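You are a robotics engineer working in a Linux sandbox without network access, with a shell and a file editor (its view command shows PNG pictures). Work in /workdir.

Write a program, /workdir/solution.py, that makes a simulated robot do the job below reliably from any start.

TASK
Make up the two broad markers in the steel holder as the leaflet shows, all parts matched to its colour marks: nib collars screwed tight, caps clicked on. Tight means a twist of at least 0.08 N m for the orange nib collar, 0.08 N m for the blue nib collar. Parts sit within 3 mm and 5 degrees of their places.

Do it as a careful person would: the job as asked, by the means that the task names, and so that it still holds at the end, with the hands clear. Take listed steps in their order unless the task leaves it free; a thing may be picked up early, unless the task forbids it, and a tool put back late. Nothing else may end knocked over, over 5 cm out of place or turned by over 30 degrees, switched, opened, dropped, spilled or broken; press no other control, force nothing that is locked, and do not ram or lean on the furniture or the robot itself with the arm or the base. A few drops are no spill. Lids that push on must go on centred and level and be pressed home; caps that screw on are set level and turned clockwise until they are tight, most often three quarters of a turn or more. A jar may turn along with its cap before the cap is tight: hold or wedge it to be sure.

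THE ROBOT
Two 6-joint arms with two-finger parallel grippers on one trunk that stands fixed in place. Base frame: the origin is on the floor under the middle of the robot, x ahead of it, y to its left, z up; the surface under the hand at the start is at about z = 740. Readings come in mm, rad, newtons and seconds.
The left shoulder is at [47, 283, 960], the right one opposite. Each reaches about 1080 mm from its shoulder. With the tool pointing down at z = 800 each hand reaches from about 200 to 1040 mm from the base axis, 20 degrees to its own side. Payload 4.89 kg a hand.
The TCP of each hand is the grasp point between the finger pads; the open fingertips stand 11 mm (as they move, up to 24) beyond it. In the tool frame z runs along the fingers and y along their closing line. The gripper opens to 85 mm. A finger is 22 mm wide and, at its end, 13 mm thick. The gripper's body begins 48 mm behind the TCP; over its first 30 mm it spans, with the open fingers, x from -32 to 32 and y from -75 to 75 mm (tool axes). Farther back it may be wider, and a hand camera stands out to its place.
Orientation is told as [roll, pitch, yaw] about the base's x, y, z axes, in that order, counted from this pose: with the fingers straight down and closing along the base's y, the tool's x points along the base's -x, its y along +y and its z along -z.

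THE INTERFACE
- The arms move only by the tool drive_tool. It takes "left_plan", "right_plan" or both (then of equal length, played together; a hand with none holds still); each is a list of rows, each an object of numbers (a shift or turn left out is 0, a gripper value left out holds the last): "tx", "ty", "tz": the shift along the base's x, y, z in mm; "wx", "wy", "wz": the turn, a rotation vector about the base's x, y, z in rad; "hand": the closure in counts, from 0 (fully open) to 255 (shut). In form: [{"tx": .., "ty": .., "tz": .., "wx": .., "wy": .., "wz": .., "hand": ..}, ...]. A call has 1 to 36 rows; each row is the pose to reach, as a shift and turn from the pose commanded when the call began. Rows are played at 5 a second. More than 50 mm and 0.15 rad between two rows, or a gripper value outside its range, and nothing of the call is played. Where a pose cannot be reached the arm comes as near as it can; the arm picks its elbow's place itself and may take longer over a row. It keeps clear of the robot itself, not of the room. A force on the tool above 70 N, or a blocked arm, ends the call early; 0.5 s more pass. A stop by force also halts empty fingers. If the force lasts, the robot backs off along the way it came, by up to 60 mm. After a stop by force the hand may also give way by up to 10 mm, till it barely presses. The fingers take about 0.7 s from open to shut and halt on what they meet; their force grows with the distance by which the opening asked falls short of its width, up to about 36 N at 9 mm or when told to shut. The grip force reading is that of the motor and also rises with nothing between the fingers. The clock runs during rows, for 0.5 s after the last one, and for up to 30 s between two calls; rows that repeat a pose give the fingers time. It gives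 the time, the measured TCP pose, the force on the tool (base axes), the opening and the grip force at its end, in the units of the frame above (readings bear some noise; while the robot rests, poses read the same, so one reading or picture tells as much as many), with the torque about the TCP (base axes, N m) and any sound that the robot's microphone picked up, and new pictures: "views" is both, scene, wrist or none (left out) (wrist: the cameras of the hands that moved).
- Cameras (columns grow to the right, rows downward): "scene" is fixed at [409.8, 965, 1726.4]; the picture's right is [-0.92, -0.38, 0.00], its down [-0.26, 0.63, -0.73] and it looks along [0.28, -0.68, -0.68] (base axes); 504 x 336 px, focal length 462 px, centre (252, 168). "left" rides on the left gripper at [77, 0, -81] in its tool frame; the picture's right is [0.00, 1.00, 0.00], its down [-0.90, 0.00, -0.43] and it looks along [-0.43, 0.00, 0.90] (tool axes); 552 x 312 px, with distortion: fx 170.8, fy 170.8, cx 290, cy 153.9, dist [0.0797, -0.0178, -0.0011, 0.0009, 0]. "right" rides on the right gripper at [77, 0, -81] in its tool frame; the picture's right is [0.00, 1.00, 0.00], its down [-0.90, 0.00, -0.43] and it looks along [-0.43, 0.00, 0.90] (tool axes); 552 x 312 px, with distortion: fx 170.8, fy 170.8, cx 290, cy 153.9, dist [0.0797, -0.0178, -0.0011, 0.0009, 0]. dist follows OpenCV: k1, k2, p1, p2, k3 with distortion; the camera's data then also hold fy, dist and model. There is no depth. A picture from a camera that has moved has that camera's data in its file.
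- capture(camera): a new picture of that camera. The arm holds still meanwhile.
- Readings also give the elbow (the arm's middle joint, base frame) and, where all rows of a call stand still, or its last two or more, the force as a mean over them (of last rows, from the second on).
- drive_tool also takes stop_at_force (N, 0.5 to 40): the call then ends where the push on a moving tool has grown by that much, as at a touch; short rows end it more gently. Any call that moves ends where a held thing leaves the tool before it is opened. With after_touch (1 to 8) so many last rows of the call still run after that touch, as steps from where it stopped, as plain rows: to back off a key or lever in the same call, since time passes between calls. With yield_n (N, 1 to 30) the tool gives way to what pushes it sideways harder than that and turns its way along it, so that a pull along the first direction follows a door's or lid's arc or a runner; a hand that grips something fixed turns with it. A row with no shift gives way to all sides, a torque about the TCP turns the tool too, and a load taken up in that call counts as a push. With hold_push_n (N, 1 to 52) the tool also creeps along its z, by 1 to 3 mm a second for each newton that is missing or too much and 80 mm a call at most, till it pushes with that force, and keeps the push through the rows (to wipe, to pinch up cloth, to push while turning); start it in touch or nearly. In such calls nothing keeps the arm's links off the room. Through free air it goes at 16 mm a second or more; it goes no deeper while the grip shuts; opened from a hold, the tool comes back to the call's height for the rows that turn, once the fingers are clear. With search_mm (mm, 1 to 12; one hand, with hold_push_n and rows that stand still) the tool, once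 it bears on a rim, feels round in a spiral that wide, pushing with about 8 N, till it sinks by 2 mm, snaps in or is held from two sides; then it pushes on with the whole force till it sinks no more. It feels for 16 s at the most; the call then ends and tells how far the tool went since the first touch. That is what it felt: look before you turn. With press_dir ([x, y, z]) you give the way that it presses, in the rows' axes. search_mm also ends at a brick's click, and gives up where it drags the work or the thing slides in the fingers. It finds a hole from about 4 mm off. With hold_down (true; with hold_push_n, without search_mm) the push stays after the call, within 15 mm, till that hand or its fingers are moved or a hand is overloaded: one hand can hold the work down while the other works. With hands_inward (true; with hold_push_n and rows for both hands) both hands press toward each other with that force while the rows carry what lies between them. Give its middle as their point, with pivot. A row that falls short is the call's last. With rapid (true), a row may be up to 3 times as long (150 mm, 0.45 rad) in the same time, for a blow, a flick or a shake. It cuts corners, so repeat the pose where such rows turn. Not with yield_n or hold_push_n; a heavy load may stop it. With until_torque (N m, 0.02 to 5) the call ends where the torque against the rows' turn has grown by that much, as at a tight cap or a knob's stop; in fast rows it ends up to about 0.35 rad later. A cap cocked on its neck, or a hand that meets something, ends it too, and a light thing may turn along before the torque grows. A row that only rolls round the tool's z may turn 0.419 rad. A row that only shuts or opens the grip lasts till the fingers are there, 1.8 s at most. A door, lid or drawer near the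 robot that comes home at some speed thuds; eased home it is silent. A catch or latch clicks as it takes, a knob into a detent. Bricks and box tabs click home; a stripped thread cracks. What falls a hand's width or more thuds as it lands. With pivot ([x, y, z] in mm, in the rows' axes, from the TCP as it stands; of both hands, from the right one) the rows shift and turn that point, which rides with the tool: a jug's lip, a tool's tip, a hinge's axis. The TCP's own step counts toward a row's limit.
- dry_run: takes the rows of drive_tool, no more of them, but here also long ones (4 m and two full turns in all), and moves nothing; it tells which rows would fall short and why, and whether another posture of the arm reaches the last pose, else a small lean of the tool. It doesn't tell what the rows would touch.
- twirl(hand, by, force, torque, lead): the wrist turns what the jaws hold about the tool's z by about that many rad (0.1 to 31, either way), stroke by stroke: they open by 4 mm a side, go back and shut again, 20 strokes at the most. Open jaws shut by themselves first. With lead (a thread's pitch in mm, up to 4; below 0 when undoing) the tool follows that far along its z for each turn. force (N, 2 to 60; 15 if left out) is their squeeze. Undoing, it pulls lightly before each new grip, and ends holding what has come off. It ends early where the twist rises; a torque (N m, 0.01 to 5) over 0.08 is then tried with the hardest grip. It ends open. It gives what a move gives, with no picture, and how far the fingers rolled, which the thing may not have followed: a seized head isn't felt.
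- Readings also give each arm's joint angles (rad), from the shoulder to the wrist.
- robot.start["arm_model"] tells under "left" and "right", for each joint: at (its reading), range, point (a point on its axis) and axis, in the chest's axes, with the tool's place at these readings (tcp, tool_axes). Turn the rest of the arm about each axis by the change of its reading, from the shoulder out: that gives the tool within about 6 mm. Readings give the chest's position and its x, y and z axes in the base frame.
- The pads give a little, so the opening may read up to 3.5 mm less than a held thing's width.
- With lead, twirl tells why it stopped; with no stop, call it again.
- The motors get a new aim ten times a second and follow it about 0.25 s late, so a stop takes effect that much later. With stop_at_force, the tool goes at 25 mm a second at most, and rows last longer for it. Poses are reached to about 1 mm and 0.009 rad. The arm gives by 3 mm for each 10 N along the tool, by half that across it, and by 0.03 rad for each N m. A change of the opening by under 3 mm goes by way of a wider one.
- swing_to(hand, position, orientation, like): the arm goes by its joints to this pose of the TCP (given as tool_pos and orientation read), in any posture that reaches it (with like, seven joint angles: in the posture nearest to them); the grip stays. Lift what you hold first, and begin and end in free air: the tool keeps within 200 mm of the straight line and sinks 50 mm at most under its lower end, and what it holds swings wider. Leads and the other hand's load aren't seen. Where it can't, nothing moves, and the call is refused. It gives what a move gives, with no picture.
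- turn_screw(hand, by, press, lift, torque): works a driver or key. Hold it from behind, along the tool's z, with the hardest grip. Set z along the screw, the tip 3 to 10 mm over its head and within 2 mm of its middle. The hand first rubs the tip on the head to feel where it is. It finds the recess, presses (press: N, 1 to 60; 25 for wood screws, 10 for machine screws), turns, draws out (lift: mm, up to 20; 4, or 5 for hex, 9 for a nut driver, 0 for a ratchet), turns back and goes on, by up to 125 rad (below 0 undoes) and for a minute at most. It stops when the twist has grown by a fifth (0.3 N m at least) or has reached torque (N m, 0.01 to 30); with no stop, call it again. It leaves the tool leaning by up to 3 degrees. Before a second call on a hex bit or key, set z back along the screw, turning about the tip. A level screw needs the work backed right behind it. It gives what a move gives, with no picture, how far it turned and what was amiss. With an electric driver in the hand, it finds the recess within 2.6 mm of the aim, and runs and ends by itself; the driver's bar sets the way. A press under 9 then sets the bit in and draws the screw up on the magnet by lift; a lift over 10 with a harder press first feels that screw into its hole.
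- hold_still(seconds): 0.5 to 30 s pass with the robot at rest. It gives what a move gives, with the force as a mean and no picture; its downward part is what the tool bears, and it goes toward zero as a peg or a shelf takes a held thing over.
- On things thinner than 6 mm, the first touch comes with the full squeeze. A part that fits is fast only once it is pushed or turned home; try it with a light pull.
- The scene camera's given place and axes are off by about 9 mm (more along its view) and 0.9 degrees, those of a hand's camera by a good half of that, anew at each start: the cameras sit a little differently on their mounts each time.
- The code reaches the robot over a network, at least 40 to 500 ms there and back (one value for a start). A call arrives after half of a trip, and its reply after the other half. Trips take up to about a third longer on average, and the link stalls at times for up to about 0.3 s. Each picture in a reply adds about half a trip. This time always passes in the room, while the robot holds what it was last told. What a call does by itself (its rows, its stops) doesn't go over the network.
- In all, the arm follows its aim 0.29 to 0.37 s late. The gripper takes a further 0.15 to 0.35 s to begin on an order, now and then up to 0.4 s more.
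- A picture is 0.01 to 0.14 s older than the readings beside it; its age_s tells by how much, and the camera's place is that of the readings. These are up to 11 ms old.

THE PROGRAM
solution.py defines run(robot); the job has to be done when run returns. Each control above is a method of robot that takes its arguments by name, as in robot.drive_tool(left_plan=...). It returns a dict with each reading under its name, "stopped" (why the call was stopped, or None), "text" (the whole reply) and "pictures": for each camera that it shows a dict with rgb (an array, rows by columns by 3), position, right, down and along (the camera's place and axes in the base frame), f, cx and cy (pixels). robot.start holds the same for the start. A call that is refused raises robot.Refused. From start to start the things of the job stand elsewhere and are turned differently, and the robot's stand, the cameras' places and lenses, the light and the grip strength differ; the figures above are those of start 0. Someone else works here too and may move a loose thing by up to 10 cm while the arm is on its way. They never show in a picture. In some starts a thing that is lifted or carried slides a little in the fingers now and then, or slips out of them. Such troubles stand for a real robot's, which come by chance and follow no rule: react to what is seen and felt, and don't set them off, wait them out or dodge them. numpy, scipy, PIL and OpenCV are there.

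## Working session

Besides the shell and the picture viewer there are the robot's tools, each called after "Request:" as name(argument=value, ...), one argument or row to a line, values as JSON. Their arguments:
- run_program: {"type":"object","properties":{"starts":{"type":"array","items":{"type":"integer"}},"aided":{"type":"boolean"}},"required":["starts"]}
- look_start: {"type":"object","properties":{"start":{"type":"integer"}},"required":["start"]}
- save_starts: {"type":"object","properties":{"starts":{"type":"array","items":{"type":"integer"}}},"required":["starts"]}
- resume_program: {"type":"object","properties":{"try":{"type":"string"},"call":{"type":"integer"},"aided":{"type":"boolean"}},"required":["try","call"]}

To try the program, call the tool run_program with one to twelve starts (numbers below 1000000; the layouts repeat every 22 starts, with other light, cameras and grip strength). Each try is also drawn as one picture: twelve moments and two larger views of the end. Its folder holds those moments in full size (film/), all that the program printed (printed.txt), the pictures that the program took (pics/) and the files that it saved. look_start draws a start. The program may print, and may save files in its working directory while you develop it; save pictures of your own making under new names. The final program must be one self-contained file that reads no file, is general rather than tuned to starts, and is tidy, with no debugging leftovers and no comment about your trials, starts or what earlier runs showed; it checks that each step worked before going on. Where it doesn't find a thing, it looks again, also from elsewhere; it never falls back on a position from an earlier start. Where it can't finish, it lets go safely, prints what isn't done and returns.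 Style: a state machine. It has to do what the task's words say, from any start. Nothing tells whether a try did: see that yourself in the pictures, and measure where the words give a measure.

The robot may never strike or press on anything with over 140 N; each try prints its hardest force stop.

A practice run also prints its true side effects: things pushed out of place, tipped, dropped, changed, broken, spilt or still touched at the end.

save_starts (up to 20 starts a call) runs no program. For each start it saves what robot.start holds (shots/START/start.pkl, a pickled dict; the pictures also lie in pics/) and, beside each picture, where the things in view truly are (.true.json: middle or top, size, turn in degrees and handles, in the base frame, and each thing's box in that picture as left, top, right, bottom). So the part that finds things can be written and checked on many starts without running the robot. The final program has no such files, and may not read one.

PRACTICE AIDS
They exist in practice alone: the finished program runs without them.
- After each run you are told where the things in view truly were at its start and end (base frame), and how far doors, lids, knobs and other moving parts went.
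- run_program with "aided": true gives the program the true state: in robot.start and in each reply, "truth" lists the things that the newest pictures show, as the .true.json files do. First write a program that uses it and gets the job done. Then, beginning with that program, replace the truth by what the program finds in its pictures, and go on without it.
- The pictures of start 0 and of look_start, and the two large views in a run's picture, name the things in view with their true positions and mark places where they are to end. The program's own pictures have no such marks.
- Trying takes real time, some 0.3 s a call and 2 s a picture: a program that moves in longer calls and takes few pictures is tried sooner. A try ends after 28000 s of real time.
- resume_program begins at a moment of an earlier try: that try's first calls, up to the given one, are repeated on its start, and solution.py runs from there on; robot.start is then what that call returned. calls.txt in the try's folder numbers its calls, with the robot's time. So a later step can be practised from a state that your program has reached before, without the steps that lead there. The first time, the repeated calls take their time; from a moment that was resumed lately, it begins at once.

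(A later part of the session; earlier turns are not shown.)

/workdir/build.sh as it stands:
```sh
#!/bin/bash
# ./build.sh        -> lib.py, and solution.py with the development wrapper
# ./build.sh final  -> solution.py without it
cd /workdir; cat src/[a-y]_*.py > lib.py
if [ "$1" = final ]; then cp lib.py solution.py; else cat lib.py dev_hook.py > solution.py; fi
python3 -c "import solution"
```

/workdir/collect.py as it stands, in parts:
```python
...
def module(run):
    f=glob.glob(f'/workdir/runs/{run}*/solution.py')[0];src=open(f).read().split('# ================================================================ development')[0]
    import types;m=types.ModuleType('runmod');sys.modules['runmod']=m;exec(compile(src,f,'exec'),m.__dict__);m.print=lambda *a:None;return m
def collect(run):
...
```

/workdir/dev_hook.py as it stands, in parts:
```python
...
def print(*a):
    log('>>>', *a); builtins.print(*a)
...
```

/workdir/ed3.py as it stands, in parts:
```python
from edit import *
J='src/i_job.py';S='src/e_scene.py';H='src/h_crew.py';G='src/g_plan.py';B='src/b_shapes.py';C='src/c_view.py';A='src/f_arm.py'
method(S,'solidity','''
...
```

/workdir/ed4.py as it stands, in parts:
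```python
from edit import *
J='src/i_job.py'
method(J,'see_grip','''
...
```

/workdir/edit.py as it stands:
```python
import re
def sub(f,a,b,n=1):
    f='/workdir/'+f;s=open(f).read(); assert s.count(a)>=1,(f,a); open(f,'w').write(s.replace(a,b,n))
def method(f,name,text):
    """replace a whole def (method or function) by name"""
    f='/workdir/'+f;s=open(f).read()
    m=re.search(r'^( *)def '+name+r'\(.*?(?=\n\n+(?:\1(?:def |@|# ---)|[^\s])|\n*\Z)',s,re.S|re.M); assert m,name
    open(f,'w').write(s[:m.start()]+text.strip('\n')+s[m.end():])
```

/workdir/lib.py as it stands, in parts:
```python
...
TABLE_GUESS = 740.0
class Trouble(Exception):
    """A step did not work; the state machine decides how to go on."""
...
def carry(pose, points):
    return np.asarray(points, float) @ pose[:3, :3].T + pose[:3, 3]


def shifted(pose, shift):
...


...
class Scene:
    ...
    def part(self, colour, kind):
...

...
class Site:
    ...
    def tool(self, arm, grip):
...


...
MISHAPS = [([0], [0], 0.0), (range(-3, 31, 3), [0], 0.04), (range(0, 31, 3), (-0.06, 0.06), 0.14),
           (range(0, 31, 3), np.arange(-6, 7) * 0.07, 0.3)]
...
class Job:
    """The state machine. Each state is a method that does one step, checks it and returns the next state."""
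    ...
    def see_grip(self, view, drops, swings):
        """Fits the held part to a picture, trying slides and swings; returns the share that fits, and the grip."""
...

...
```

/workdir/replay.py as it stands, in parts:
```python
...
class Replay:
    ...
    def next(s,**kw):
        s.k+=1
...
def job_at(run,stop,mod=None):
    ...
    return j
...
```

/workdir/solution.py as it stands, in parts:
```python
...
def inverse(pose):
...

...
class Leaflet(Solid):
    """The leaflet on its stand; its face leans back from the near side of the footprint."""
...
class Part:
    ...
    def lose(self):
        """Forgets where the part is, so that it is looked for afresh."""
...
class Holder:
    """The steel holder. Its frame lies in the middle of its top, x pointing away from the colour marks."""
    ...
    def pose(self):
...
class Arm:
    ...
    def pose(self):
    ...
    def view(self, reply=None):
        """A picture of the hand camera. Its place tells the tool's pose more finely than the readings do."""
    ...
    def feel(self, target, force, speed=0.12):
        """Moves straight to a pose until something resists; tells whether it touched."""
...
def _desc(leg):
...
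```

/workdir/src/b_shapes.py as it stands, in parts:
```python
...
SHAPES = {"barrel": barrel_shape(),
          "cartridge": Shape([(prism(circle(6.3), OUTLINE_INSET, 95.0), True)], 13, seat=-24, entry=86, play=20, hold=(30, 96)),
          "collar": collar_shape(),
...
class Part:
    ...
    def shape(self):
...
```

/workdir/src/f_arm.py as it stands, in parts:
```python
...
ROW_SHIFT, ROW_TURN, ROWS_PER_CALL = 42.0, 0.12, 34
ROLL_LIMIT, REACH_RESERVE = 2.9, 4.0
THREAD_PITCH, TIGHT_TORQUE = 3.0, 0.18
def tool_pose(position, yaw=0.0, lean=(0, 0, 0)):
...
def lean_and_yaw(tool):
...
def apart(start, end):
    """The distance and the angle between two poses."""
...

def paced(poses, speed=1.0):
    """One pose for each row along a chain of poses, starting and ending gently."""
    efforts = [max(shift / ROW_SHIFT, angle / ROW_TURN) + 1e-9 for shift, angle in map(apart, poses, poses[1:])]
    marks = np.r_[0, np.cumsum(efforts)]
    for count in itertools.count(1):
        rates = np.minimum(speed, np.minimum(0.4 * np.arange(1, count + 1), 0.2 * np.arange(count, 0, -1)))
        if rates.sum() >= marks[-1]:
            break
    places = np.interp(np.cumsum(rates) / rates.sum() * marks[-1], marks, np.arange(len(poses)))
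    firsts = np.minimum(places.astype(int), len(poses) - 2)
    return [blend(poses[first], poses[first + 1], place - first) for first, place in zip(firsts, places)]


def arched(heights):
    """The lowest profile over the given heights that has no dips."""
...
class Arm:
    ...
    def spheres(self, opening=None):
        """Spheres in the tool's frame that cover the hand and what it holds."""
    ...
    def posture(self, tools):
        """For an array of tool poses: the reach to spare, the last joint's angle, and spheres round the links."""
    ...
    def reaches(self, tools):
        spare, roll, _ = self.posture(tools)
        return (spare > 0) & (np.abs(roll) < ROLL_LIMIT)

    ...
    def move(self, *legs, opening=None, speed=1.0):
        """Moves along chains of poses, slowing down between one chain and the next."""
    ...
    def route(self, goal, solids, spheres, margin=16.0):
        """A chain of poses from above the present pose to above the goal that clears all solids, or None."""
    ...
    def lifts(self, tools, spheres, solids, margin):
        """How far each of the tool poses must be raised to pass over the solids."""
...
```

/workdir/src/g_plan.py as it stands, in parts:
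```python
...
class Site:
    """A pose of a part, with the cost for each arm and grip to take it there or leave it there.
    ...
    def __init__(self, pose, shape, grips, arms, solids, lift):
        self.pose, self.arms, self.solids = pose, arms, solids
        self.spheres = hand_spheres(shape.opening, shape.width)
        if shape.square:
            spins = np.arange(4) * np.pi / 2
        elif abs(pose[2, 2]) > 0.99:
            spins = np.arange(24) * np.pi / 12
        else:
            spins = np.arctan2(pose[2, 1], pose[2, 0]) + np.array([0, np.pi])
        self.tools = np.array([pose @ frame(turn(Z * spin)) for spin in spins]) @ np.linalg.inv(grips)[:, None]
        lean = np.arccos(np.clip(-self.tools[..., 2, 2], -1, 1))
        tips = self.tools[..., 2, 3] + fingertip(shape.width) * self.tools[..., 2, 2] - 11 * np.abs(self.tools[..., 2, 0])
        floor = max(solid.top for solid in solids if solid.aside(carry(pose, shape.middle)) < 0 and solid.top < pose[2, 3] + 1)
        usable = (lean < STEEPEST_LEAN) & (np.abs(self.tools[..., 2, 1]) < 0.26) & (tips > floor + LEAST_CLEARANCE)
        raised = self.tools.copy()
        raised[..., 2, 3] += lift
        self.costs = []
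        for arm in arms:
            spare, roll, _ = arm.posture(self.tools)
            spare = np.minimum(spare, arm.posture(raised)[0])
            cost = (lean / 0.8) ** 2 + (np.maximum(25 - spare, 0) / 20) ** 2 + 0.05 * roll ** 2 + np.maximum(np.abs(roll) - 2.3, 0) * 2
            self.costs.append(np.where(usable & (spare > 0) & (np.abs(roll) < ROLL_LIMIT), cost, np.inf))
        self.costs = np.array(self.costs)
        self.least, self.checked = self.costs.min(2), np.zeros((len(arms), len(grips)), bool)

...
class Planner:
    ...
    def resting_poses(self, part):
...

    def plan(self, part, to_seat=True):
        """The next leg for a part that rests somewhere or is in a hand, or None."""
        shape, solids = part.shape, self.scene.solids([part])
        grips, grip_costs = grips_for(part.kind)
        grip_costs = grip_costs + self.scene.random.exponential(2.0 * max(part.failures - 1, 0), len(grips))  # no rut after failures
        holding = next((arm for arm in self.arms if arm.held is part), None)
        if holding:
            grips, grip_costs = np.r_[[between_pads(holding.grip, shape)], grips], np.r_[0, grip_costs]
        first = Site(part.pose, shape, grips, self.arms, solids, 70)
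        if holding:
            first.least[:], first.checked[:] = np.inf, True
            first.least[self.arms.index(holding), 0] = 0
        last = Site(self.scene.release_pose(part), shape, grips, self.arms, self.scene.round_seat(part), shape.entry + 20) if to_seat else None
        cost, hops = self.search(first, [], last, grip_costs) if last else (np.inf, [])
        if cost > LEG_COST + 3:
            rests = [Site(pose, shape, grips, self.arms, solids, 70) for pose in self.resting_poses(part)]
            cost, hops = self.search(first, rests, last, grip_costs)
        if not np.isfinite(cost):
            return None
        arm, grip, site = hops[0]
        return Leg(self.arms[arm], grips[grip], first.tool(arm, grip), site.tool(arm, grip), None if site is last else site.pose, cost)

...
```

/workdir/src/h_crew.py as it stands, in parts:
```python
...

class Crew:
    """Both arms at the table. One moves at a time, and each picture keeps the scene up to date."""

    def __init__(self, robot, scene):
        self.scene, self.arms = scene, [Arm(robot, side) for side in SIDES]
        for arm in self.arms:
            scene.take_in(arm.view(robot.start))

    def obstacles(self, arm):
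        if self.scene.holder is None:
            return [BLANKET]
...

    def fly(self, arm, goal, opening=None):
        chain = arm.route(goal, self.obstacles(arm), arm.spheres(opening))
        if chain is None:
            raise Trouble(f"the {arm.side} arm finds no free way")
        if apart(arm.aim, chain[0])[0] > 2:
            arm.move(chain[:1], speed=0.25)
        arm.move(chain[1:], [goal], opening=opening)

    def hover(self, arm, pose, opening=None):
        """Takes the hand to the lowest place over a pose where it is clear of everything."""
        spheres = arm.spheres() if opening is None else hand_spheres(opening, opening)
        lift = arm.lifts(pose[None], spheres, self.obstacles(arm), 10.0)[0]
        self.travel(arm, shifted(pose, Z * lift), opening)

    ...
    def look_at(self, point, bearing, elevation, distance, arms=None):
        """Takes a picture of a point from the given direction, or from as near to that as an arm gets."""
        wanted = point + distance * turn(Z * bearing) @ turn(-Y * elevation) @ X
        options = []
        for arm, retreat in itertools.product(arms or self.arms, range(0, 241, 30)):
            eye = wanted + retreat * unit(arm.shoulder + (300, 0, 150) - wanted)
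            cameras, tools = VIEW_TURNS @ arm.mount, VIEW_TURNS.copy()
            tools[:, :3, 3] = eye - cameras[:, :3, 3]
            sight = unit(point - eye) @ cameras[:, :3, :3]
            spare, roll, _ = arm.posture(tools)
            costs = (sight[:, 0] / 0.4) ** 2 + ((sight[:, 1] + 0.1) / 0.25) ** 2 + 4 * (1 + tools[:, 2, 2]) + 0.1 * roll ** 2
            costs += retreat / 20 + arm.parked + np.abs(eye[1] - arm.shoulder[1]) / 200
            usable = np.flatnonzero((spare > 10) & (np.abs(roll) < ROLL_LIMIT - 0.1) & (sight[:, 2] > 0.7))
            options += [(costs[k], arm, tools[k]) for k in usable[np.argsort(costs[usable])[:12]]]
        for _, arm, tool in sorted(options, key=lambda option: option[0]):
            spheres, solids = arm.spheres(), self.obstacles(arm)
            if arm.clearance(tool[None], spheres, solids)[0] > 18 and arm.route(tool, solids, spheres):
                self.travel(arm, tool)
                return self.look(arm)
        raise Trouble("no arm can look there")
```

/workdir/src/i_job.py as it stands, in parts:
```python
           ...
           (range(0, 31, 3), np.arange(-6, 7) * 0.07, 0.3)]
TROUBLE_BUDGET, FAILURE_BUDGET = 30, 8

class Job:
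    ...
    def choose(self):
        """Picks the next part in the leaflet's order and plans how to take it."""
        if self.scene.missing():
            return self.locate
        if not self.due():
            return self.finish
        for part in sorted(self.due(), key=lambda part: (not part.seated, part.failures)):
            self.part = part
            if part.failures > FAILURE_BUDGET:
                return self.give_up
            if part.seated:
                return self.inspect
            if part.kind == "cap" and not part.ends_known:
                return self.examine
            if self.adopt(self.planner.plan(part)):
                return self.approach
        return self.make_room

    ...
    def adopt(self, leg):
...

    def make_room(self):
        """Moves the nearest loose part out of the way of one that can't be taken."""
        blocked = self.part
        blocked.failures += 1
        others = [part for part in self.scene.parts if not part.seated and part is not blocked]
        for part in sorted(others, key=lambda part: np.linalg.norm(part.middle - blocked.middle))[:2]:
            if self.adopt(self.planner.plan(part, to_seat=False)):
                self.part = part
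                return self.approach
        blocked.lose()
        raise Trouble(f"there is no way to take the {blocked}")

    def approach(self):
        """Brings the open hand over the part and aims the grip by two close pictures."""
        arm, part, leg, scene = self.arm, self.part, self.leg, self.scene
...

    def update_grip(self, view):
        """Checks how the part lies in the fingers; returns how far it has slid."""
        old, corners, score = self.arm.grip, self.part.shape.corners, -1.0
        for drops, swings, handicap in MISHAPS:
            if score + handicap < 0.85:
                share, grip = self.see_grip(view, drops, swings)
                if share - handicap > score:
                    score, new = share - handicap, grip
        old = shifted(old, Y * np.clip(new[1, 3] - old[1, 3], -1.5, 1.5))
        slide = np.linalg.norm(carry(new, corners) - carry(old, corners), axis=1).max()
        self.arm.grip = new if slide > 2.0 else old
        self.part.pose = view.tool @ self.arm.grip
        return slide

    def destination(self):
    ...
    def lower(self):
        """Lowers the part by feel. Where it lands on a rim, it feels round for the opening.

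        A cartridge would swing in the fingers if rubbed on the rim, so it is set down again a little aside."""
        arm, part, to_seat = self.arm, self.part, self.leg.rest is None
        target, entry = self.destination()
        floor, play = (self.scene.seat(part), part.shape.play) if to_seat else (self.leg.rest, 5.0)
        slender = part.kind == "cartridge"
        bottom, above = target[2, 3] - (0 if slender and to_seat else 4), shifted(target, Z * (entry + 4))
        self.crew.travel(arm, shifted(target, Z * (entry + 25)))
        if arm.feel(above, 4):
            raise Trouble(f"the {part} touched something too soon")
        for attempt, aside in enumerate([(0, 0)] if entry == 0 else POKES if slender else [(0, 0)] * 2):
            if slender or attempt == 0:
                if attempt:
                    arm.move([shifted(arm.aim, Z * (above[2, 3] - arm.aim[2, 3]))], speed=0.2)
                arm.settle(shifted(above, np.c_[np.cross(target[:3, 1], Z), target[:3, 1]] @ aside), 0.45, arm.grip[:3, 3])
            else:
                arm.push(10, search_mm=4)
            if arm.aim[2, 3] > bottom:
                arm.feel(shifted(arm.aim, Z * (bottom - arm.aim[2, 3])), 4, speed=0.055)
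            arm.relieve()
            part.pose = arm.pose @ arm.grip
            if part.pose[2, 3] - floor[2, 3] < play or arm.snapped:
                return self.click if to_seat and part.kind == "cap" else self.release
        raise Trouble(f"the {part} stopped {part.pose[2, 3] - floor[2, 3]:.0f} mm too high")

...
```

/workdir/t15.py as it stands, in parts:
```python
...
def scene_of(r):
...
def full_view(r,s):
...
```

```bash
cd /workdir && cat > ed5.py <<'EOF'
from edit import *
sub('src/f_arm.py','ROLL_LIMIT, REACH_RESERVE = 2.9, 4.0','ROLL_LIMIT, ROLL_RESERVE, REACH_RESERVE = 3.04, 0.05, 4.0')
sub('src/f_arm.py','return (spare > 0) & (np.abs(roll) < ROLL_LIMIT)','return (spare > 0) & (np.abs(roll) < ROLL_LIMIT - ROLL_RESERVE)')
sub('src/g_plan.py','(np.abs(roll) < ROLL_LIMIT), cost','(np.abs(roll) < ROLL_LIMIT - ROLL_RESERVE), cost')
sub('src/h_crew.py','np.abs(roll) < ROLL_LIMIT - 0.1','np.abs(roll) < ROLL_LIMIT - 4 * ROLL_RESERVE')
method('src/f_arm.py','route','''
    def routes(self, goal, solids, spheres, margin=16.0):
        """Chains of poses that lead over the solids from the present place to the goal's, the direct one first.

        A held part is kept as low as the solids allow."""
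        (lean, yaw), (last_lean, last_yaw) = lean_and_yaw(self.aim), lean_and_yaw(goal)
        swing = (last_yaw - yaw + np.pi) % (2 * np.pi) - np.pi
        start, end = self.aim[:3, 3], goal[:3, 3]
        run, nest = end - start, np.array([690.0, 230.0 * self.sign, max(start[2], end[2])])
        ways = [[(start + run / 2, 0.5)], [(nest, 0.0), (nest, 1.0)]]  # points on the way, and the share of the turn made there
        ways += [[(start + share * run + bulge * np.cross(run, Z), share)] for bulge in (0.25, -0.25, 0.55, -0.55) for share in (0.3, 0.7)]
        for way, whole_swing in itertools.product(ways, (swing, swing - 2 * np.pi * np.sign(swing))[:1 + (abs(swing) > 0.5)]):
            keys = np.array([(*point, share) for point, share in [(start, 0.0), *way, (end, 1.0)]])
            angle, steps = abs(whole_swing) + np.linalg.norm(last_lean - lean), []
            for first, last in zip(keys, keys[1:]):
                count = 2 + int(max(np.linalg.norm((last - first)[:3]) / 15, angle * (last - first)[3] / 0.1))
                steps += list(np.linspace(first, last, count))
            poses = np.array([tool_pose(step[:3], yaw + step[3] * whole_swing, lean + step[3] * (last_lean - lean)) for step in steps])
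            if self.held:
                poses[:, 2, 3] = min(start[2], end[2])
            poses[:, 2, 3] = arched(poses[:, 2, 3] + self.lifts(poses, spheres, solids, margin))
            spare, roll, _ = self.posture(poses)
            if spare.min() > -2 and np.abs(roll[1:]).max() < ROLL_LIMIT and np.abs(np.diff(roll)).max() < 1:
                yield list(poses)
''')
method('src/h_crew.py','fly','''
    def fly(self, arm, goal, opening=None):
        """Takes the first free way, or with a part in the hand the one that keeps it lowest, and slowly."""
        chains = arm.routes(goal, self.obstacles(arm), arm.spheres(opening))
        chain = min(chains, key=lambda chain: hazard(arm, chain), default=None) if arm.held else next(chains, None)
        if chain is None:
            raise Trouble(f"the {arm.side} arm finds no free way")
        if apart(arm.aim, chain[0])[0] > 2:
            arm.move(chain[:1], speed=0.25)
        arm.move(chain[1:], [goal], opening=opening, speed=CARRY_SPEED if arm.held else 1.0)
''')
sub('src/h_crew.py','and arm.route(tool, solids, spheres):','and any(arm.routes(tool, solids, spheres)):')
sub('src/h_crew.py','''

class Crew:''','''CARRY_SPEED = 0.4


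def hazard(arm, chain):
    """How far the held part would fall if it slipped out, summed over the rows of a chain of poses."""
    heights = [carry(pose @ arm.grip, arm.held.shape.corners)[:, 2].min() - TABLE_GUESS for pose in chain[1:]]
    return np.dot(heights, efforts(chain))


class Crew:''')
sub('src/f_arm.py','''def paced(poses, speed=1.0):
    """One pose for each row along a chain of poses, starting and ending gently."""
    efforts = [max(shift / ROW_SHIFT, angle / ROW_TURN) + 1e-9 for shift, angle in map(apart, poses, poses[1:])]
    marks = np.r_[0, np.cumsum(efforts)]
''','''def efforts(poses):
    """The number of rows that each step of a chain of poses takes at full speed."""
    return [max(shift / ROW_SHIFT, angle / ROW_TURN) + 1e-9 for shift, angle in map(apart, poses, poses[1:])]


def paced(poses, speed=1.0):
    """One pose for each row along a chain of poses, starting and ending gently."""
    marks = np.r_[0, np.cumsum(efforts(poses))]
''')
sub('src/b_shapes.py','seat=-24, entry=86, play=20','seat=-24, entry=86, play=50')
EOF
python3 ed5.py && ./build.sh && sed -n 1,20p src/h_crew.py; cat collect.py t18.py
```

```text
# ---------------------------------------------------------------- moving about and looking

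BLANKET = Solid(np.zeros(3), 0.0, (3000, 3000), TABLE_GUESS + 110)  # covers whatever may stand unseen on the table
VIEW_LEANS = [0 * X] + [size * turn(Z * k * np.pi / 4) @ X for size in (0.35, 0.7) for k in range(8)]
VIEW_TURNS = np.array([tool_pose((0, 0, 0), k * np.pi / 8, lean) for k in range(16) for lean in VIEW_LEANS])
CARRY_SPEED = 0.4


def hazard(arm, chain):
    """How far the held part would fall if it slipped out, summed over the rows of a chain of poses."""
    heights = [carry(pose @ arm.grip, arm.held.shape.corners)[:, 2].min() - TABLE_GUESS for pose in chain[1:]]
    return np.dot(heights, efforts(chain))


class Crew:
    """Both arms at the table. One moves at a time, and each picture keeps the scene up to date."""

    def __init__(self, robot, scene):
"""collect(run): replays with the run's own solution.py and returns the job plus all views with the belief and truth at that time"""
import sys,glob,pickle,importlib.util,numpy as np,os,builtins
from replay import *
def module(run):
    f=glob.glob(f'/workdir/runs/{run}*/solution.py')[0];src=open(f).read().split('# ================================================================ development')[0]
    import types;m=types.ModuleType('runmod');sys.modules['runmod']=m;exec(compile(src,f,'exec'),m.__dict__);m.print=lambda *a:None;return m
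def collect(run):
    out=f'/workdir/data/views_{run}.pkl'
    if os.path.exists(out): return pickle.load(open(out,'rb'))
    m=module(run);rows=[];old=m.Crew.look
    def look(s,arm):
        v=old(s,arm);r=rb.rec[rb.k];f=sys._getframe(1)
        while not isinstance(f.f_locals.get('self'),m.Job): f=f.f_back
        rows.append(dict(call=rb.k,side=arm.side,state=f.f_code.co_name,pic={k:x for k,x in v.picture.items() if k!='rgb'},tool=v.tool,gap=arm.gap,cam=v.camera,
            part=job.part and (job.part.colour,job.part.kind),grip=arm.grip if arm.held else None,truth={t['name']:t for t in r.get('truth',[])},
            holder=job.scene.holder and job.scene.holder.place.copy(),poses={(p.colour,p.kind):(p.pose,p.seated) for p in job.scene.parts}))
        return v
    m.Crew.look=look
    rb=Replay(run);job=m.Job(rb)
    try: job.run()
    except KeyboardInterrupt: pass
    for r in rows: r['cam']=(r['cam'].gains,r['cam'].error)
    pickle.dump(rows,open(out,'wb'));return rows
def view_of(r,lib):
    c=lib.Camera();c.gains,c.error=r['cam']
    return lib.View(dict(r['pic'],rgb=cv2.imread(r['pic']['file'])[:,:,::-1].copy()),c,r['tool'],r['gap'])
if __name__=='__main__':
    for run in sys.argv[1:]: print(run,len(collect(run)))
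from t15 import *
import types
N={'barrel': 'marker barrel', 'cartridge': 'ink cartridge', 'collar': 'nib collar', 'cap': 'broad marker cap'}
rng=np.random.default_rng(0)
def trial(r,grip):
    s=scene_of(r);j=Job.__new__(Job);j.scene=s;j.part=s.part(*r['part']);j.arm=types.SimpleNamespace(grip=grip)
    v=full_view(r,s);sl=j.update_grip(v)
    return np.linalg.norm(carry(j.arm.grip,(0,0,0))-carry(r['grip'],(0,0,0))),sl
for run in sys.argv[1:]:
  rows=collect(run);out=[]
  for r0,r in zip(rows,rows[1:]):
    if r['state']!='transfer' or r0['state']!='approach': continue
    o=r['part'][1][:3]
    for d in (0,4,10,20):
        o+=' %.1f'%trial(r,shifted(r['grip'],d*r['tool'][2,:3]))[0]
    out.append(o)
  print(run,' | '.join(out))
```

```bash
cd /workdir && nproc && ls data/views_* | tr '\n' ' ' && cat > t20.py <<'EOF'
from t15 import *
import types,multiprocessing as mp,cv2
cv2.setNumThreads(1)
def table(run):
  rows=collect(run);out=[]
  for r0,r in zip(rows,rows[1:]):
    if r['state']!='transfer' or r0['state']!='approach' or r['part'][1]!='cartridge': continue
    for d in (0,6,12,20):
        s=scene_of(r);j=Job.__new__(Job);j.scene=s;j.part=s.part(*r['part']);j.arm=types.SimpleNamespace(grip=shifted(r['grip'],d*r['tool'][2,:3]))
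        v=full_view(r,s);res=[]
        for drops,swings,h in MISHAPS[:2]:
            sh,g=j.see_grip(v,drops,swings);res.append('%.2f/%5.1f'%(sh,(v.tool@g)[2,3]-(v.tool@r['grip'])[2,3]))
        out.append(('\n%s %d pitch %.0f: '%(run,r['call'],np.degrees(np.arctan2(r['grip'][0,2],-r['grip'][2,2]))) if d==0 else ' | ')+' '.join(res))
  return ''.join(out)
if __name__=='__main__':
    with mp.Pool(4) as p: print(''.join(p.map(table,sys.argv[1:])))
EOF
OMP_NUM_THREADS=1 python3 t20.py $(ls data/views_01[67]* | sed 's/.*views_//; s/.pkl//')
```

```text
2
data/views_015_start0.pkl data/views_015_start1.pkl data/views_015_start2.pkl data/views_015_start3.pkl data/views_016_start3.pkl data/views_016_start4.pkl data/views_016_start6.pkl data/views_016_start7.pkl data/views_016_start8.pkl data/views_016_start9.pkl data/views_017_start10.pkl data/views_017_start11.pkl data/views_017_start12.pkl data/views_017_start13.pkl data/views_017_start14.pkl data/views_017_start15.pkl data/views_017_start16.pkl data/views_017_start9.pkl 
016_start3 105 pitch -0: 0.83/  0.2 0.83/  0.3 | 0.74/  4.6 0.83/  0.3 | 0.69/  6.2 0.83/  0.3 | 0.58/ 18.2 0.86/  0.1
016_start3 127 pitch 0: 0.64/  1.4 0.68/  5.3 | 0.71/  5.6 0.71/  5.6 | 0.68/  6.6 0.71/  5.6 | 0.52/ 18.2 0.72/  5.8
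016_start4 93 pitch -15: 0.85/  0.6 0.85/  0.6 | 0.83/  0.9 0.85/  0.6 | 0.74/  3.4 0.85/  0.6 | 0.60/ 18.5 0.85/  0.9
016_start4 113 pitch -15: 0.76/  0.3 0.77/  0.4 | 0.74/  5.0 0.77/  0.4 | 0.72/  5.7 0.77/  0.4 | 0.59/ 18.3 0.78/  0.4
016_start6 101 pitch 0: 0.77/ -0.1 0.77/ -0.1 | 0.68/  1.0 0.77/ -0.1 | 0.61/  5.3 0.77/ -0.1 | 0.46/ 19.1 0.77/ -0.1
016_start6 126 pitch -0: 0.71/ -0.4 0.72/ -0.5 | 0.64/  4.4 0.72/ -0.5 | 0.63/  7.1 0.72/ -0.5 | 0.51/ 18.9 0.73/ -0.4
016_start7 91 pitch -15: 0.59/  0.9 0.59/  0.9 | 0.56/  1.3 0.59/  0.9 | 0.44/ 11.3 0.59/  0.9 | 0.42/ 19.2 0.59/  1.3
016_start7 110 pitch -15: 0.73/ -0.1 0.78/ -0.1 | 0.73/  3.1 0.78/ -0.1 | 0.64/  7.2 0.78/ -0.1 | 0.58/ 17.5 0.78/ -0.1
016_start8 101 pitch 0: 0.75/  1.9 0.78/  1.1 | 0.68/  5.7 0.78/  1.1 | 0.76/  6.2 0.78/  1.1 | 0.57/ 18.3 0.78/  5.0
016_start8 122 pitch 0: 0.82/  0.9 0.89/  2.7 | 0.88/  2.8 0.89/  2.7 | 0.73/  7.2 0.89/  2.7 | 0.64/ 19.5 0.89/  2.7
016_start9 177 pitch -0: 0.65/  0.2 0.67/  0.3 | 0.61/  5.8 0.67/  0.3 | 0.57/  8.1 0.67/  0.3 | 0.49/ 17.0 0.67/  0.2
016_start9 202 pitch 0: 0.83/  0.6 0.83/  0.7 | 0.82/  1.3 0.83/  0.7 | 0.71/  5.2 0.83/  0.7 | 0.56/ 18.2 0.83/  0.7
017_start10 110 pitch 0: 0.80/ -0.9 0.80/ -0.9 | 0.71/  2.8 0.80/ -0.9 | 0.67/  5.4 0.80/ -0.9 | 0.57/ 18.2 0.79/ -0.9
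017_start10 133 pitch -0: 0.69/ -0.3 0.71/ -0.3 | 0.64/  0.1 0.71/ -0.3 | 0.52/  4.4 0.71/ -0.3 | 0.45/ 18.5 0.69/ -0.3
017_start11 89 pitch -0: 0.78/ -0.2 0.79/ -0.3 | 0.69/  3.7 0.79/ -0.3 | 0.64/  5.3 0.79/ -0.3 | 0.52/ 18.9 0.78/ -0.2
017_start11 114 pitch -0: 0.69/ -1.2 0.70/ -1.3 | 0.65/  4.9 0.70/ -1.3 | 0.65/  6.3 0.70/ -1.3 | 0.53/ 20.1 0.70/ -1.0
017_start12 84 pitch 0: 0.82/  0.4 0.86/ -0.1 | 0.83/  0.5 0.86/ -0.1 | 0.70/  3.3 0.86/ -0.1 | 0.56/ 18.7 0.83/  0.3
017_start12 104 pitch -0: 0.80/ -0.6 0.81/ -0.5 | 0.72/  6.0 0.81/ -0.5 | 0.69/  8.2 0.81/ -0.5 | 0.60/ 17.7 0.80/ -0.6
017_start13 98 pitch -15: 0.78/  0.5 0.78/  0.5 | 0.67/  2.7 0.78/  0.5 | 0.61/ 10.1 0.78/  0.5 | 0.56/ 16.4 0.79/  0.5
017_start13 119 pitch -15: 0.73/ -0.5 0.73/ -0.5 | 0.69/  3.4 0.73/ -0.5 | 0.60/ 13.1 0.73/ -0.5 | 0.56/ 18.1 0.73/ -0.5
017_start14 88 pitch 0: 0.80/  0.1 0.82/  0.2 | 0.66/  4.1 0.82/  0.2 | 0.64/  6.1 0.82/  0.2 | 0.54/ 18.1 0.81/  0.2
017_start14 109 pitch 0: 0.72/ -0.9 0.76/  1.9 | 0.70/  4.6 0.76/  1.9 | 0.70/  6.4 0.76/  1.9 | 0.57/ 18.4 0.75/ -0.9
017_start15 81 pitch 0: 0.82/  0.6 0.82/  0.6 | 0.70/  3.8 0.82/  0.6 | 0.68/  5.3 0.82/  0.6 | 0.56/ 18.9 0.83/  0.5
017_start15 101 pitch -0: 0.80/ -0.0 0.80/ -0.3 | 0.72/  5.0 0.80/ -0.3 | 0.70/  7.4 0.80/ -0.3 | 0.59/ 20.8 0.82/  2.1
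017_start16 71 pitch 0: 0.71/  2.6 0.72/  1.0 | 0.68/  3.9 0.72/  1.0 | 0.66/  6.0 0.72/  1.0 | 0.55/ 19.1 0.71/  3.0
017_start16 88 pitch 0: 0.69/  2.8 0.74/-25.4 | 0.67/  4.7 0.73/-23.8 | 0.66/  6.0 0.72/-22.4 | 0.56/ 19.3 0.73/  0.5
017_start16 108 pitch -0: 0.67/  1.7 0.71/-25.5 | 0.62/  3.1 0.71/-25.5 | 0.65/  5.4 0.69/-22.8 | 0.51/ 19.4 0.67/  2.1
017_start16 124 pitch 0: 0.70/  3.5 0.70/  2.0 | 0.69/  4.6 0.70/  2.0 | 0.65/  7.0 0.70/  2.0 | 0.56/ 19.1 0.71/  1.9
017_start16 142 pitch 0: 0.71/  2.3 0.74/-26.3 | 0.67/  3.2 0.73/-23.1 | 0.66/  5.2 0.71/  2.3 | 0.54/ 18.5 0.72/  0.6
017_start16 160 pitch -0: 0.75/ -0.2 0.78/-22.8 | 0.71/  2.2 0.78/-22.8 | 0.66/  5.1 0.75/-21.2 | 0.58/ 18.3 0.74/  0.7
017_start16 177 pitch -0: 0.75/ -0.8 0.76/ -0.7 | 0.68/  2.9 0.76/ -0.7 | 0.63/  5.4 0.76/ -0.7 | 0.50/ 19.6 0.75/ -0.7
017_start16 194 pitch -0: 0.81/ -1.2 0.82/ -1.2 | 0.81/ -1.0 0.82/ -1.2 | 0.62/ 10.3 0.82/ -1.2 | 0.57/ 18.5 0.81/ -1.0
017_start16 212 pitch 0: 0.75/ -1.2 0.75/ -1.2 | 0.64/  2.1 0.75/ -1.2 | 0.60/  4.3 0.75/ -1.2 | 0.50/ 17.5 0.75/ -1.2
017_start9 115 pitch -0: 0.87/ -0.1 0.87/ -0.1 | 0.74/  3.0 0.87/ -0.1 | 0.70/  5.2 0.87/ -0.1 | 0.60/ 18.9 0.88/ -0.3
017_start9 138 pitch 0: 0.74/ -1.1 0.74/ -0.9 | 0.59/  3.6 0.74/ -0.9 | 0.58/  5.9 0.74/ -0.9 | 0.45/ 19.0 0.74/ -1.0
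```

```bash
cd /workdir && cat > ed6.py <<'EOF'
from edit import *
method('src/i_job.py','update_grip','''
    def update_grip(self, view):
        """Checks how the part lies in the fingers; returns how far it has slid."""
        old, corners, best = self.arm.grip, self.part.shape.corners, (-1.0, None, None)
        for drops, swings, handicap in MISHAPS:
            if best[0] + handicap < 0.85:
                share, grip = self.see_grip(view, drops, swings)
                unslid = shifted(old, Y * np.clip(grip[1, 3] - old[1, 3], -1.5, 1.5))
                slide = np.linalg.norm(carry(grip, corners) - carry(unslid, corners), axis=1).max()
                best = max(best, (share - handicap - SLIDE_HANDICAP * slide, slide, grip if slide > 2.0 else unslid), key=lambda fit: fit[0])
        _, slide, self.arm.grip = best
        self.part.pose = view.tool @ self.arm.grip
        return slide
''')
sub('src/i_job.py','TROUBLE_BUDGET, FAILURE_BUDGET','SLIDE_HANDICAP = 0.003  # for each mm\nTROUBLE_BUDGET, FAILURE_BUDGET')
method('src/i_job.py','make_room','''
    def make_room(self):
        """Moves a loose part out of the way of one that can't be taken: one that frees it, else the nearest."""
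        blocked = self.part
        blocked.failures += 1
        others = [part for part in self.scene.parts if not part.seated and part is not blocked]
        nearest = sorted(others, key=lambda part: np.linalg.norm(part.middle - blocked.middle))[:3]
        for part in sorted(nearest, key=lambda part: self.planner.plan(blocked, ignoring=[part]) is None):
            if self.adopt(self.planner.plan(part, to_seat=False)):
                self.part = part
                return self.approach
        blocked.lose()
        raise Trouble(f"there is no way to take the {blocked}")
''')
sub('src/g_plan.py','''    def plan(self, part, to_seat=True):
        """The next leg for a part that rests somewhere or is in a hand, or None."""
        shape, solids = part.shape, self.scene.solids([part])''','''    def plan(self, part, to_seat=True, ignoring=()):
        """The next leg for a part that rests somewhere or is in a hand, or None."""
        shape, solids = part.shape, self.scene.solids([part, *ignoring])''')
sub('src/g_plan.py','''            rests = [Site(pose, shape, grips, self.arms, solids, 70) for pose in self.resting_poses(part)]''','''            poses = [pose for pose in self.resting_poses(part) if to_seat or holding or apart(pose, part.pose)[0] > 90]
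            rests = [Site(pose, shape, grips, self.arms, solids, 70) for pose in poses]''')
sub('src/i_job.py','''        if arm.feel(above, 4):
            raise''','''        if arm.feel(above, 4):
            if slender:
                arm.grip = inverse(arm.pose) @ shifted(arm.pose @ arm.grip, Z * (target[2, 3] + entry - arm.pose[2, 3]))
            raise''')
EOF
python3 ed6.py && ./build.sh && cat > t21.py <<'EOF'
from t15 import *
import time
from devlib import *
job=job_at('017_start16',61,module('017_start16'))
old=job.scene
rb=Replay('017_start16');j=Job(rb);s=j.scene
s.holder=Holder(old.holder.place,1);s.leaflet=Leaflet(old.leaflet.centre,old.leaflet.yaw,old.leaflet.half,old.leaflet.top)
for p,q in zip(s.parts,old.parts): p.pose,p.seated,p.done=q.pose,q.seated,q.done
import solution
for p in s.parts[1:]:
    t=time.time();leg=j.planner.plan(p);print(p,leg and solution._desc(leg),'%.1f'%(time.time()-t))
    if leg:
        arm=leg.arm;arm.aim=leg.take;arm.held,arm.grip,arm.gap=p,leg.grip,p.shape.width
        goal=shifted(leg.leave,Z*(p.shape.entry+25)+40*X);t=time.time()
        ch=list(arm.routes(goal,s.solids([p]),arm.spheres()));hz=[hazard(arm,c) for c in ch];print(np.round(hz),'%.1f'%(time.time()-t))
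        c=ch[int(np.argmin(hz))];print(np.array([(T@arm.grip)[:3,3] for T in c[::3]]).round().T);arm.held=None
EOF
python3 t21.py
```

```text
blue barrel left cost 10.7 take[lean 15 az -3 yaw 177 z 773] leave[lean 15 az 90 yaw -90 z 772] rest [681. 309. 756.] ax [0. 1. 0.] 11.4
[ 884.  425.  539. 1529. 1425.  419. 1899. 1729.] 0.9
[[898. 899. 902. 905. 910. 916. 922. 930. 935. 895. 854. 814. 774. 734.]
 [ 52.  89. 126. 163. 201. 239. 278. 318. 345. 338. 330. 324. 317. 311.]
 [792. 793. 794. 795. 794. 792. 791. 783. 782. 782. 781. 780. 779. 778.]]
orange cartridge right cost 1.4 take[lean 15 az 17 yaw 17 z 854] leave[lean 15 az 30 yaw 30 z 880] SEAT 11.8
[ 347. 1140.  507.  502.  367.  402.  641.  626.  449.  484.] 0.2
[[841. 822. 803. 791. 772.]
 [ -7.  11.  28.  40.  58.]
 [795. 795. 795. 805. 868.]]
blue cartridge left cost 0.2 take[lean 0 az 0 yaw -54 z 841] leave[lean 0 az 0 yaw -30 z 867] SEAT 3.5
[ 206. 1484.  212.  214.  580.  594.  256.  595.] 0.2
[[842. 823. 804. 792. 773.]
 [ 57.  39.  21.   9.  -9.]
 [795. 795. 795. 795. 805.]]
orange collar left cost 1.5 take[lean 0 az 0 yaw 2 z 778] leave[lean 0 az 0 yaw 0 z 866] SEAT 1.4
[502. 528. 588. 563. 494. 416. 702. 733. 463. 570.] 0.3
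[[723. 743. 763. 783. 796. 781. 766.]
 [237. 207. 177. 147. 127.  96.  64.]
 [769. 769. 769. 769. 789. 843. 868.]]
blue collar left cost 1.2 take[lean 0 az 0 yaw -10 z 770] leave[lean 0 az 0 yaw -30 z 866] SEAT 0.8
[ 679. 1328.  550.  398.  807.  813.  394.  374.  898.  866.] 0.3
[[613. 621. 629. 637. 646. 651. 690. 728. 767.]
 [111.  74.  36.  -1. -38. -62. -47. -31. -15.]
 [769. 769. 769. 769. 769. 805. 805. 805. 805.]]
orange cap left cost 0.5 take[lean 0 az 0 yaw 4 z 786] leave[lean 0 az 0 yaw 0 z 898] SEAT 3.2
[543. 773. 619. 594. 497. 519. 728. 740. 646. 539.] 0.2
[[653. 684. 714. 723. 736. 749. 762.]
 [173. 171. 169. 151. 125.  99.  73.]
 [769. 769. 769. 811. 849. 868. 868.]]
blue cap left cost 0.4 take[lean 0 az 0 yaw -86 z 786] leave[lean 0 az 0 yaw -30 z 898] SEAT 1.6
[1052. 1832.  702. 1148. 1131. 1176. 1065.  991.] 0.7
[[853. 824. 794. 789. 782. 774. 767.]
 [114. 105.  96.  76.  46.  15. -15.]
 [795. 795. 811. 849. 849. 805. 805.]]
```

```bash
cd /workdir && cat > ed7.py <<'EOF'
from edit import *
sub('src/f_arm.py','''def efforts(poses):
    """The number of rows that each step of a chain of poses takes at full speed."""
    return [max(shift / ROW_SHIFT, angle / ROW_TURN) + 1e-9 for shift, angle in map(apart, poses, poses[1:])]


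def paced(poses, speed=1.0):
    """One pose for each row along a chain of poses, starting and ending gently."""
    marks = np.r_[0, np.cumsum(efforts(poses))]
''','''def paced(poses, speed=1.0):
    """One pose for each row along a chain of poses, starting and ending gently."""
    efforts = [max(shift / ROW_SHIFT, angle / ROW_TURN) + 1e-9 for shift, angle in map(apart, poses, poses[1:])]
    marks = np.r_[0, np.cumsum(efforts)]
''')
sub('src/h_crew.py','''

def hazard(arm, chain):
    """How far the held part would fall if it slipped out, summed over the rows of a chain of poses."""
    heights = [carry(pose @ arm.grip, arm.held.shape.corners)[:, 2].min() - TABLE_GUESS for pose in chain[1:]]
    return np.dot(heights, efforts(chain))
''','')
sub('src/h_crew.py','key=lambda chain: hazard(arm, chain)','key=lambda chain: self.hazard(arm, chain)')
sub('src/h_crew.py','''    def hover(self''','''    def hazard(self, arm, chain):
        """How high over the table, and how near its front edge, a chain of poses carries the held part."""
        x, _, z = np.array([carry(pose @ arm.grip, arm.held.shape.corners).min(0) for pose in chain[1:]]).T
        steps = [shift / ROW_SHIFT + angle / ROW_TURN for shift, angle in map(apart, chain, chain[1:])]
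        return np.dot(z - TABLE_GUESS + np.maximum(self.scene.holder.place[0] - 60 - x, 0), steps)

    def hover(self''')
sub('t21.py','hazard(arm,c)','j.crew.hazard(arm,c)')
EOF
python3 ed7.py && ./build.sh && python3 t21.py | head -30
```

```text
blue barrel left cost 10.7 take[lean 15 az -3 yaw 177 z 773] leave[lean 15 az 90 yaw -90 z 772] rest [681. 309. 756.] ax [0. 1. 0.] 11.0
[1484.  754.  927. 2534. 2358.  758. 3218. 3498.] 0.9
[[898. 900. 904. 909. 900. 870. 840. 812. 784. 757. 730.]
 [ 52.  89. 127. 165. 183. 200. 217. 236. 257. 278. 301.]
 [792. 796. 800. 801. 802. 791. 791. 789. 786. 785. 778.]]
orange cartridge right cost 1.4 take[lean 15 az 17 yaw 17 z 854] leave[lean 15 az 30 yaw 30 z 880] SEAT 11.8
[ 477. 1140.  722.  706.  497.  549.  869.  840.  594.  628.] 0.2
[[841. 822. 803. 791. 772.]
 [ -7.  11.  28.  40.  58.]
 [795. 795. 795. 805. 868.]]
blue cartridge left cost 0.2 take[lean 0 az 0 yaw -54 z 841] leave[lean 0 az 0 yaw -30 z 867] SEAT 3.4
[ 357. 1484.  384.  389.  845.  855.  462.  881.] 0.2
[[842. 823. 804. 792. 773.]
 [ 57.  39.  21.   9.  -9.]
 [795. 795. 795. 795. 805.]]
orange collar left cost 1.5 take[lean 0 az 0 yaw 2 z 778] leave[lean 0 az 0 yaw 0 z 866] SEAT 1.3
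[521. 528. 609. 583. 511. 428. 779. 785. 476. 584.] 0.3
[[723. 743. 763. 783. 796. 781. 766.]
 [237. 207. 177. 147. 127.  96.  64.]
 [769. 769. 769. 769. 789. 843. 868.]]
blue collar left cost 1.2 take[lean 0 az 0 yaw -10 z 770] leave[lean 0 az 0 yaw -30 z 866] SEAT 0.9
[1084. 1457.  999.  760. 1190. 1216. 1004.  829. 1282. 1220.] 0.3
[[613. 632. 651. 670. 689. 715. 754.]
 [111.  79.  47.  16. -16. -16. -16.]
 [769. 769. 789. 819. 819. 819. 805.]]
orange cap left cost 0.5 take[lean 0 az 0 yaw 4 z 786] leave[lean 0 az 0 yaw 0 z 898] SEAT 2.8
[612. 791. 741. 677. 547. 569. 954. 881. 703. 576.] 0.3
[[653. 684. 714. 723. 736. 749. 762.]
 [173. 171. 169. 151. 125.  99.  73.]
 [769. 769. 769. 811. 849. 868. 868.]]
```

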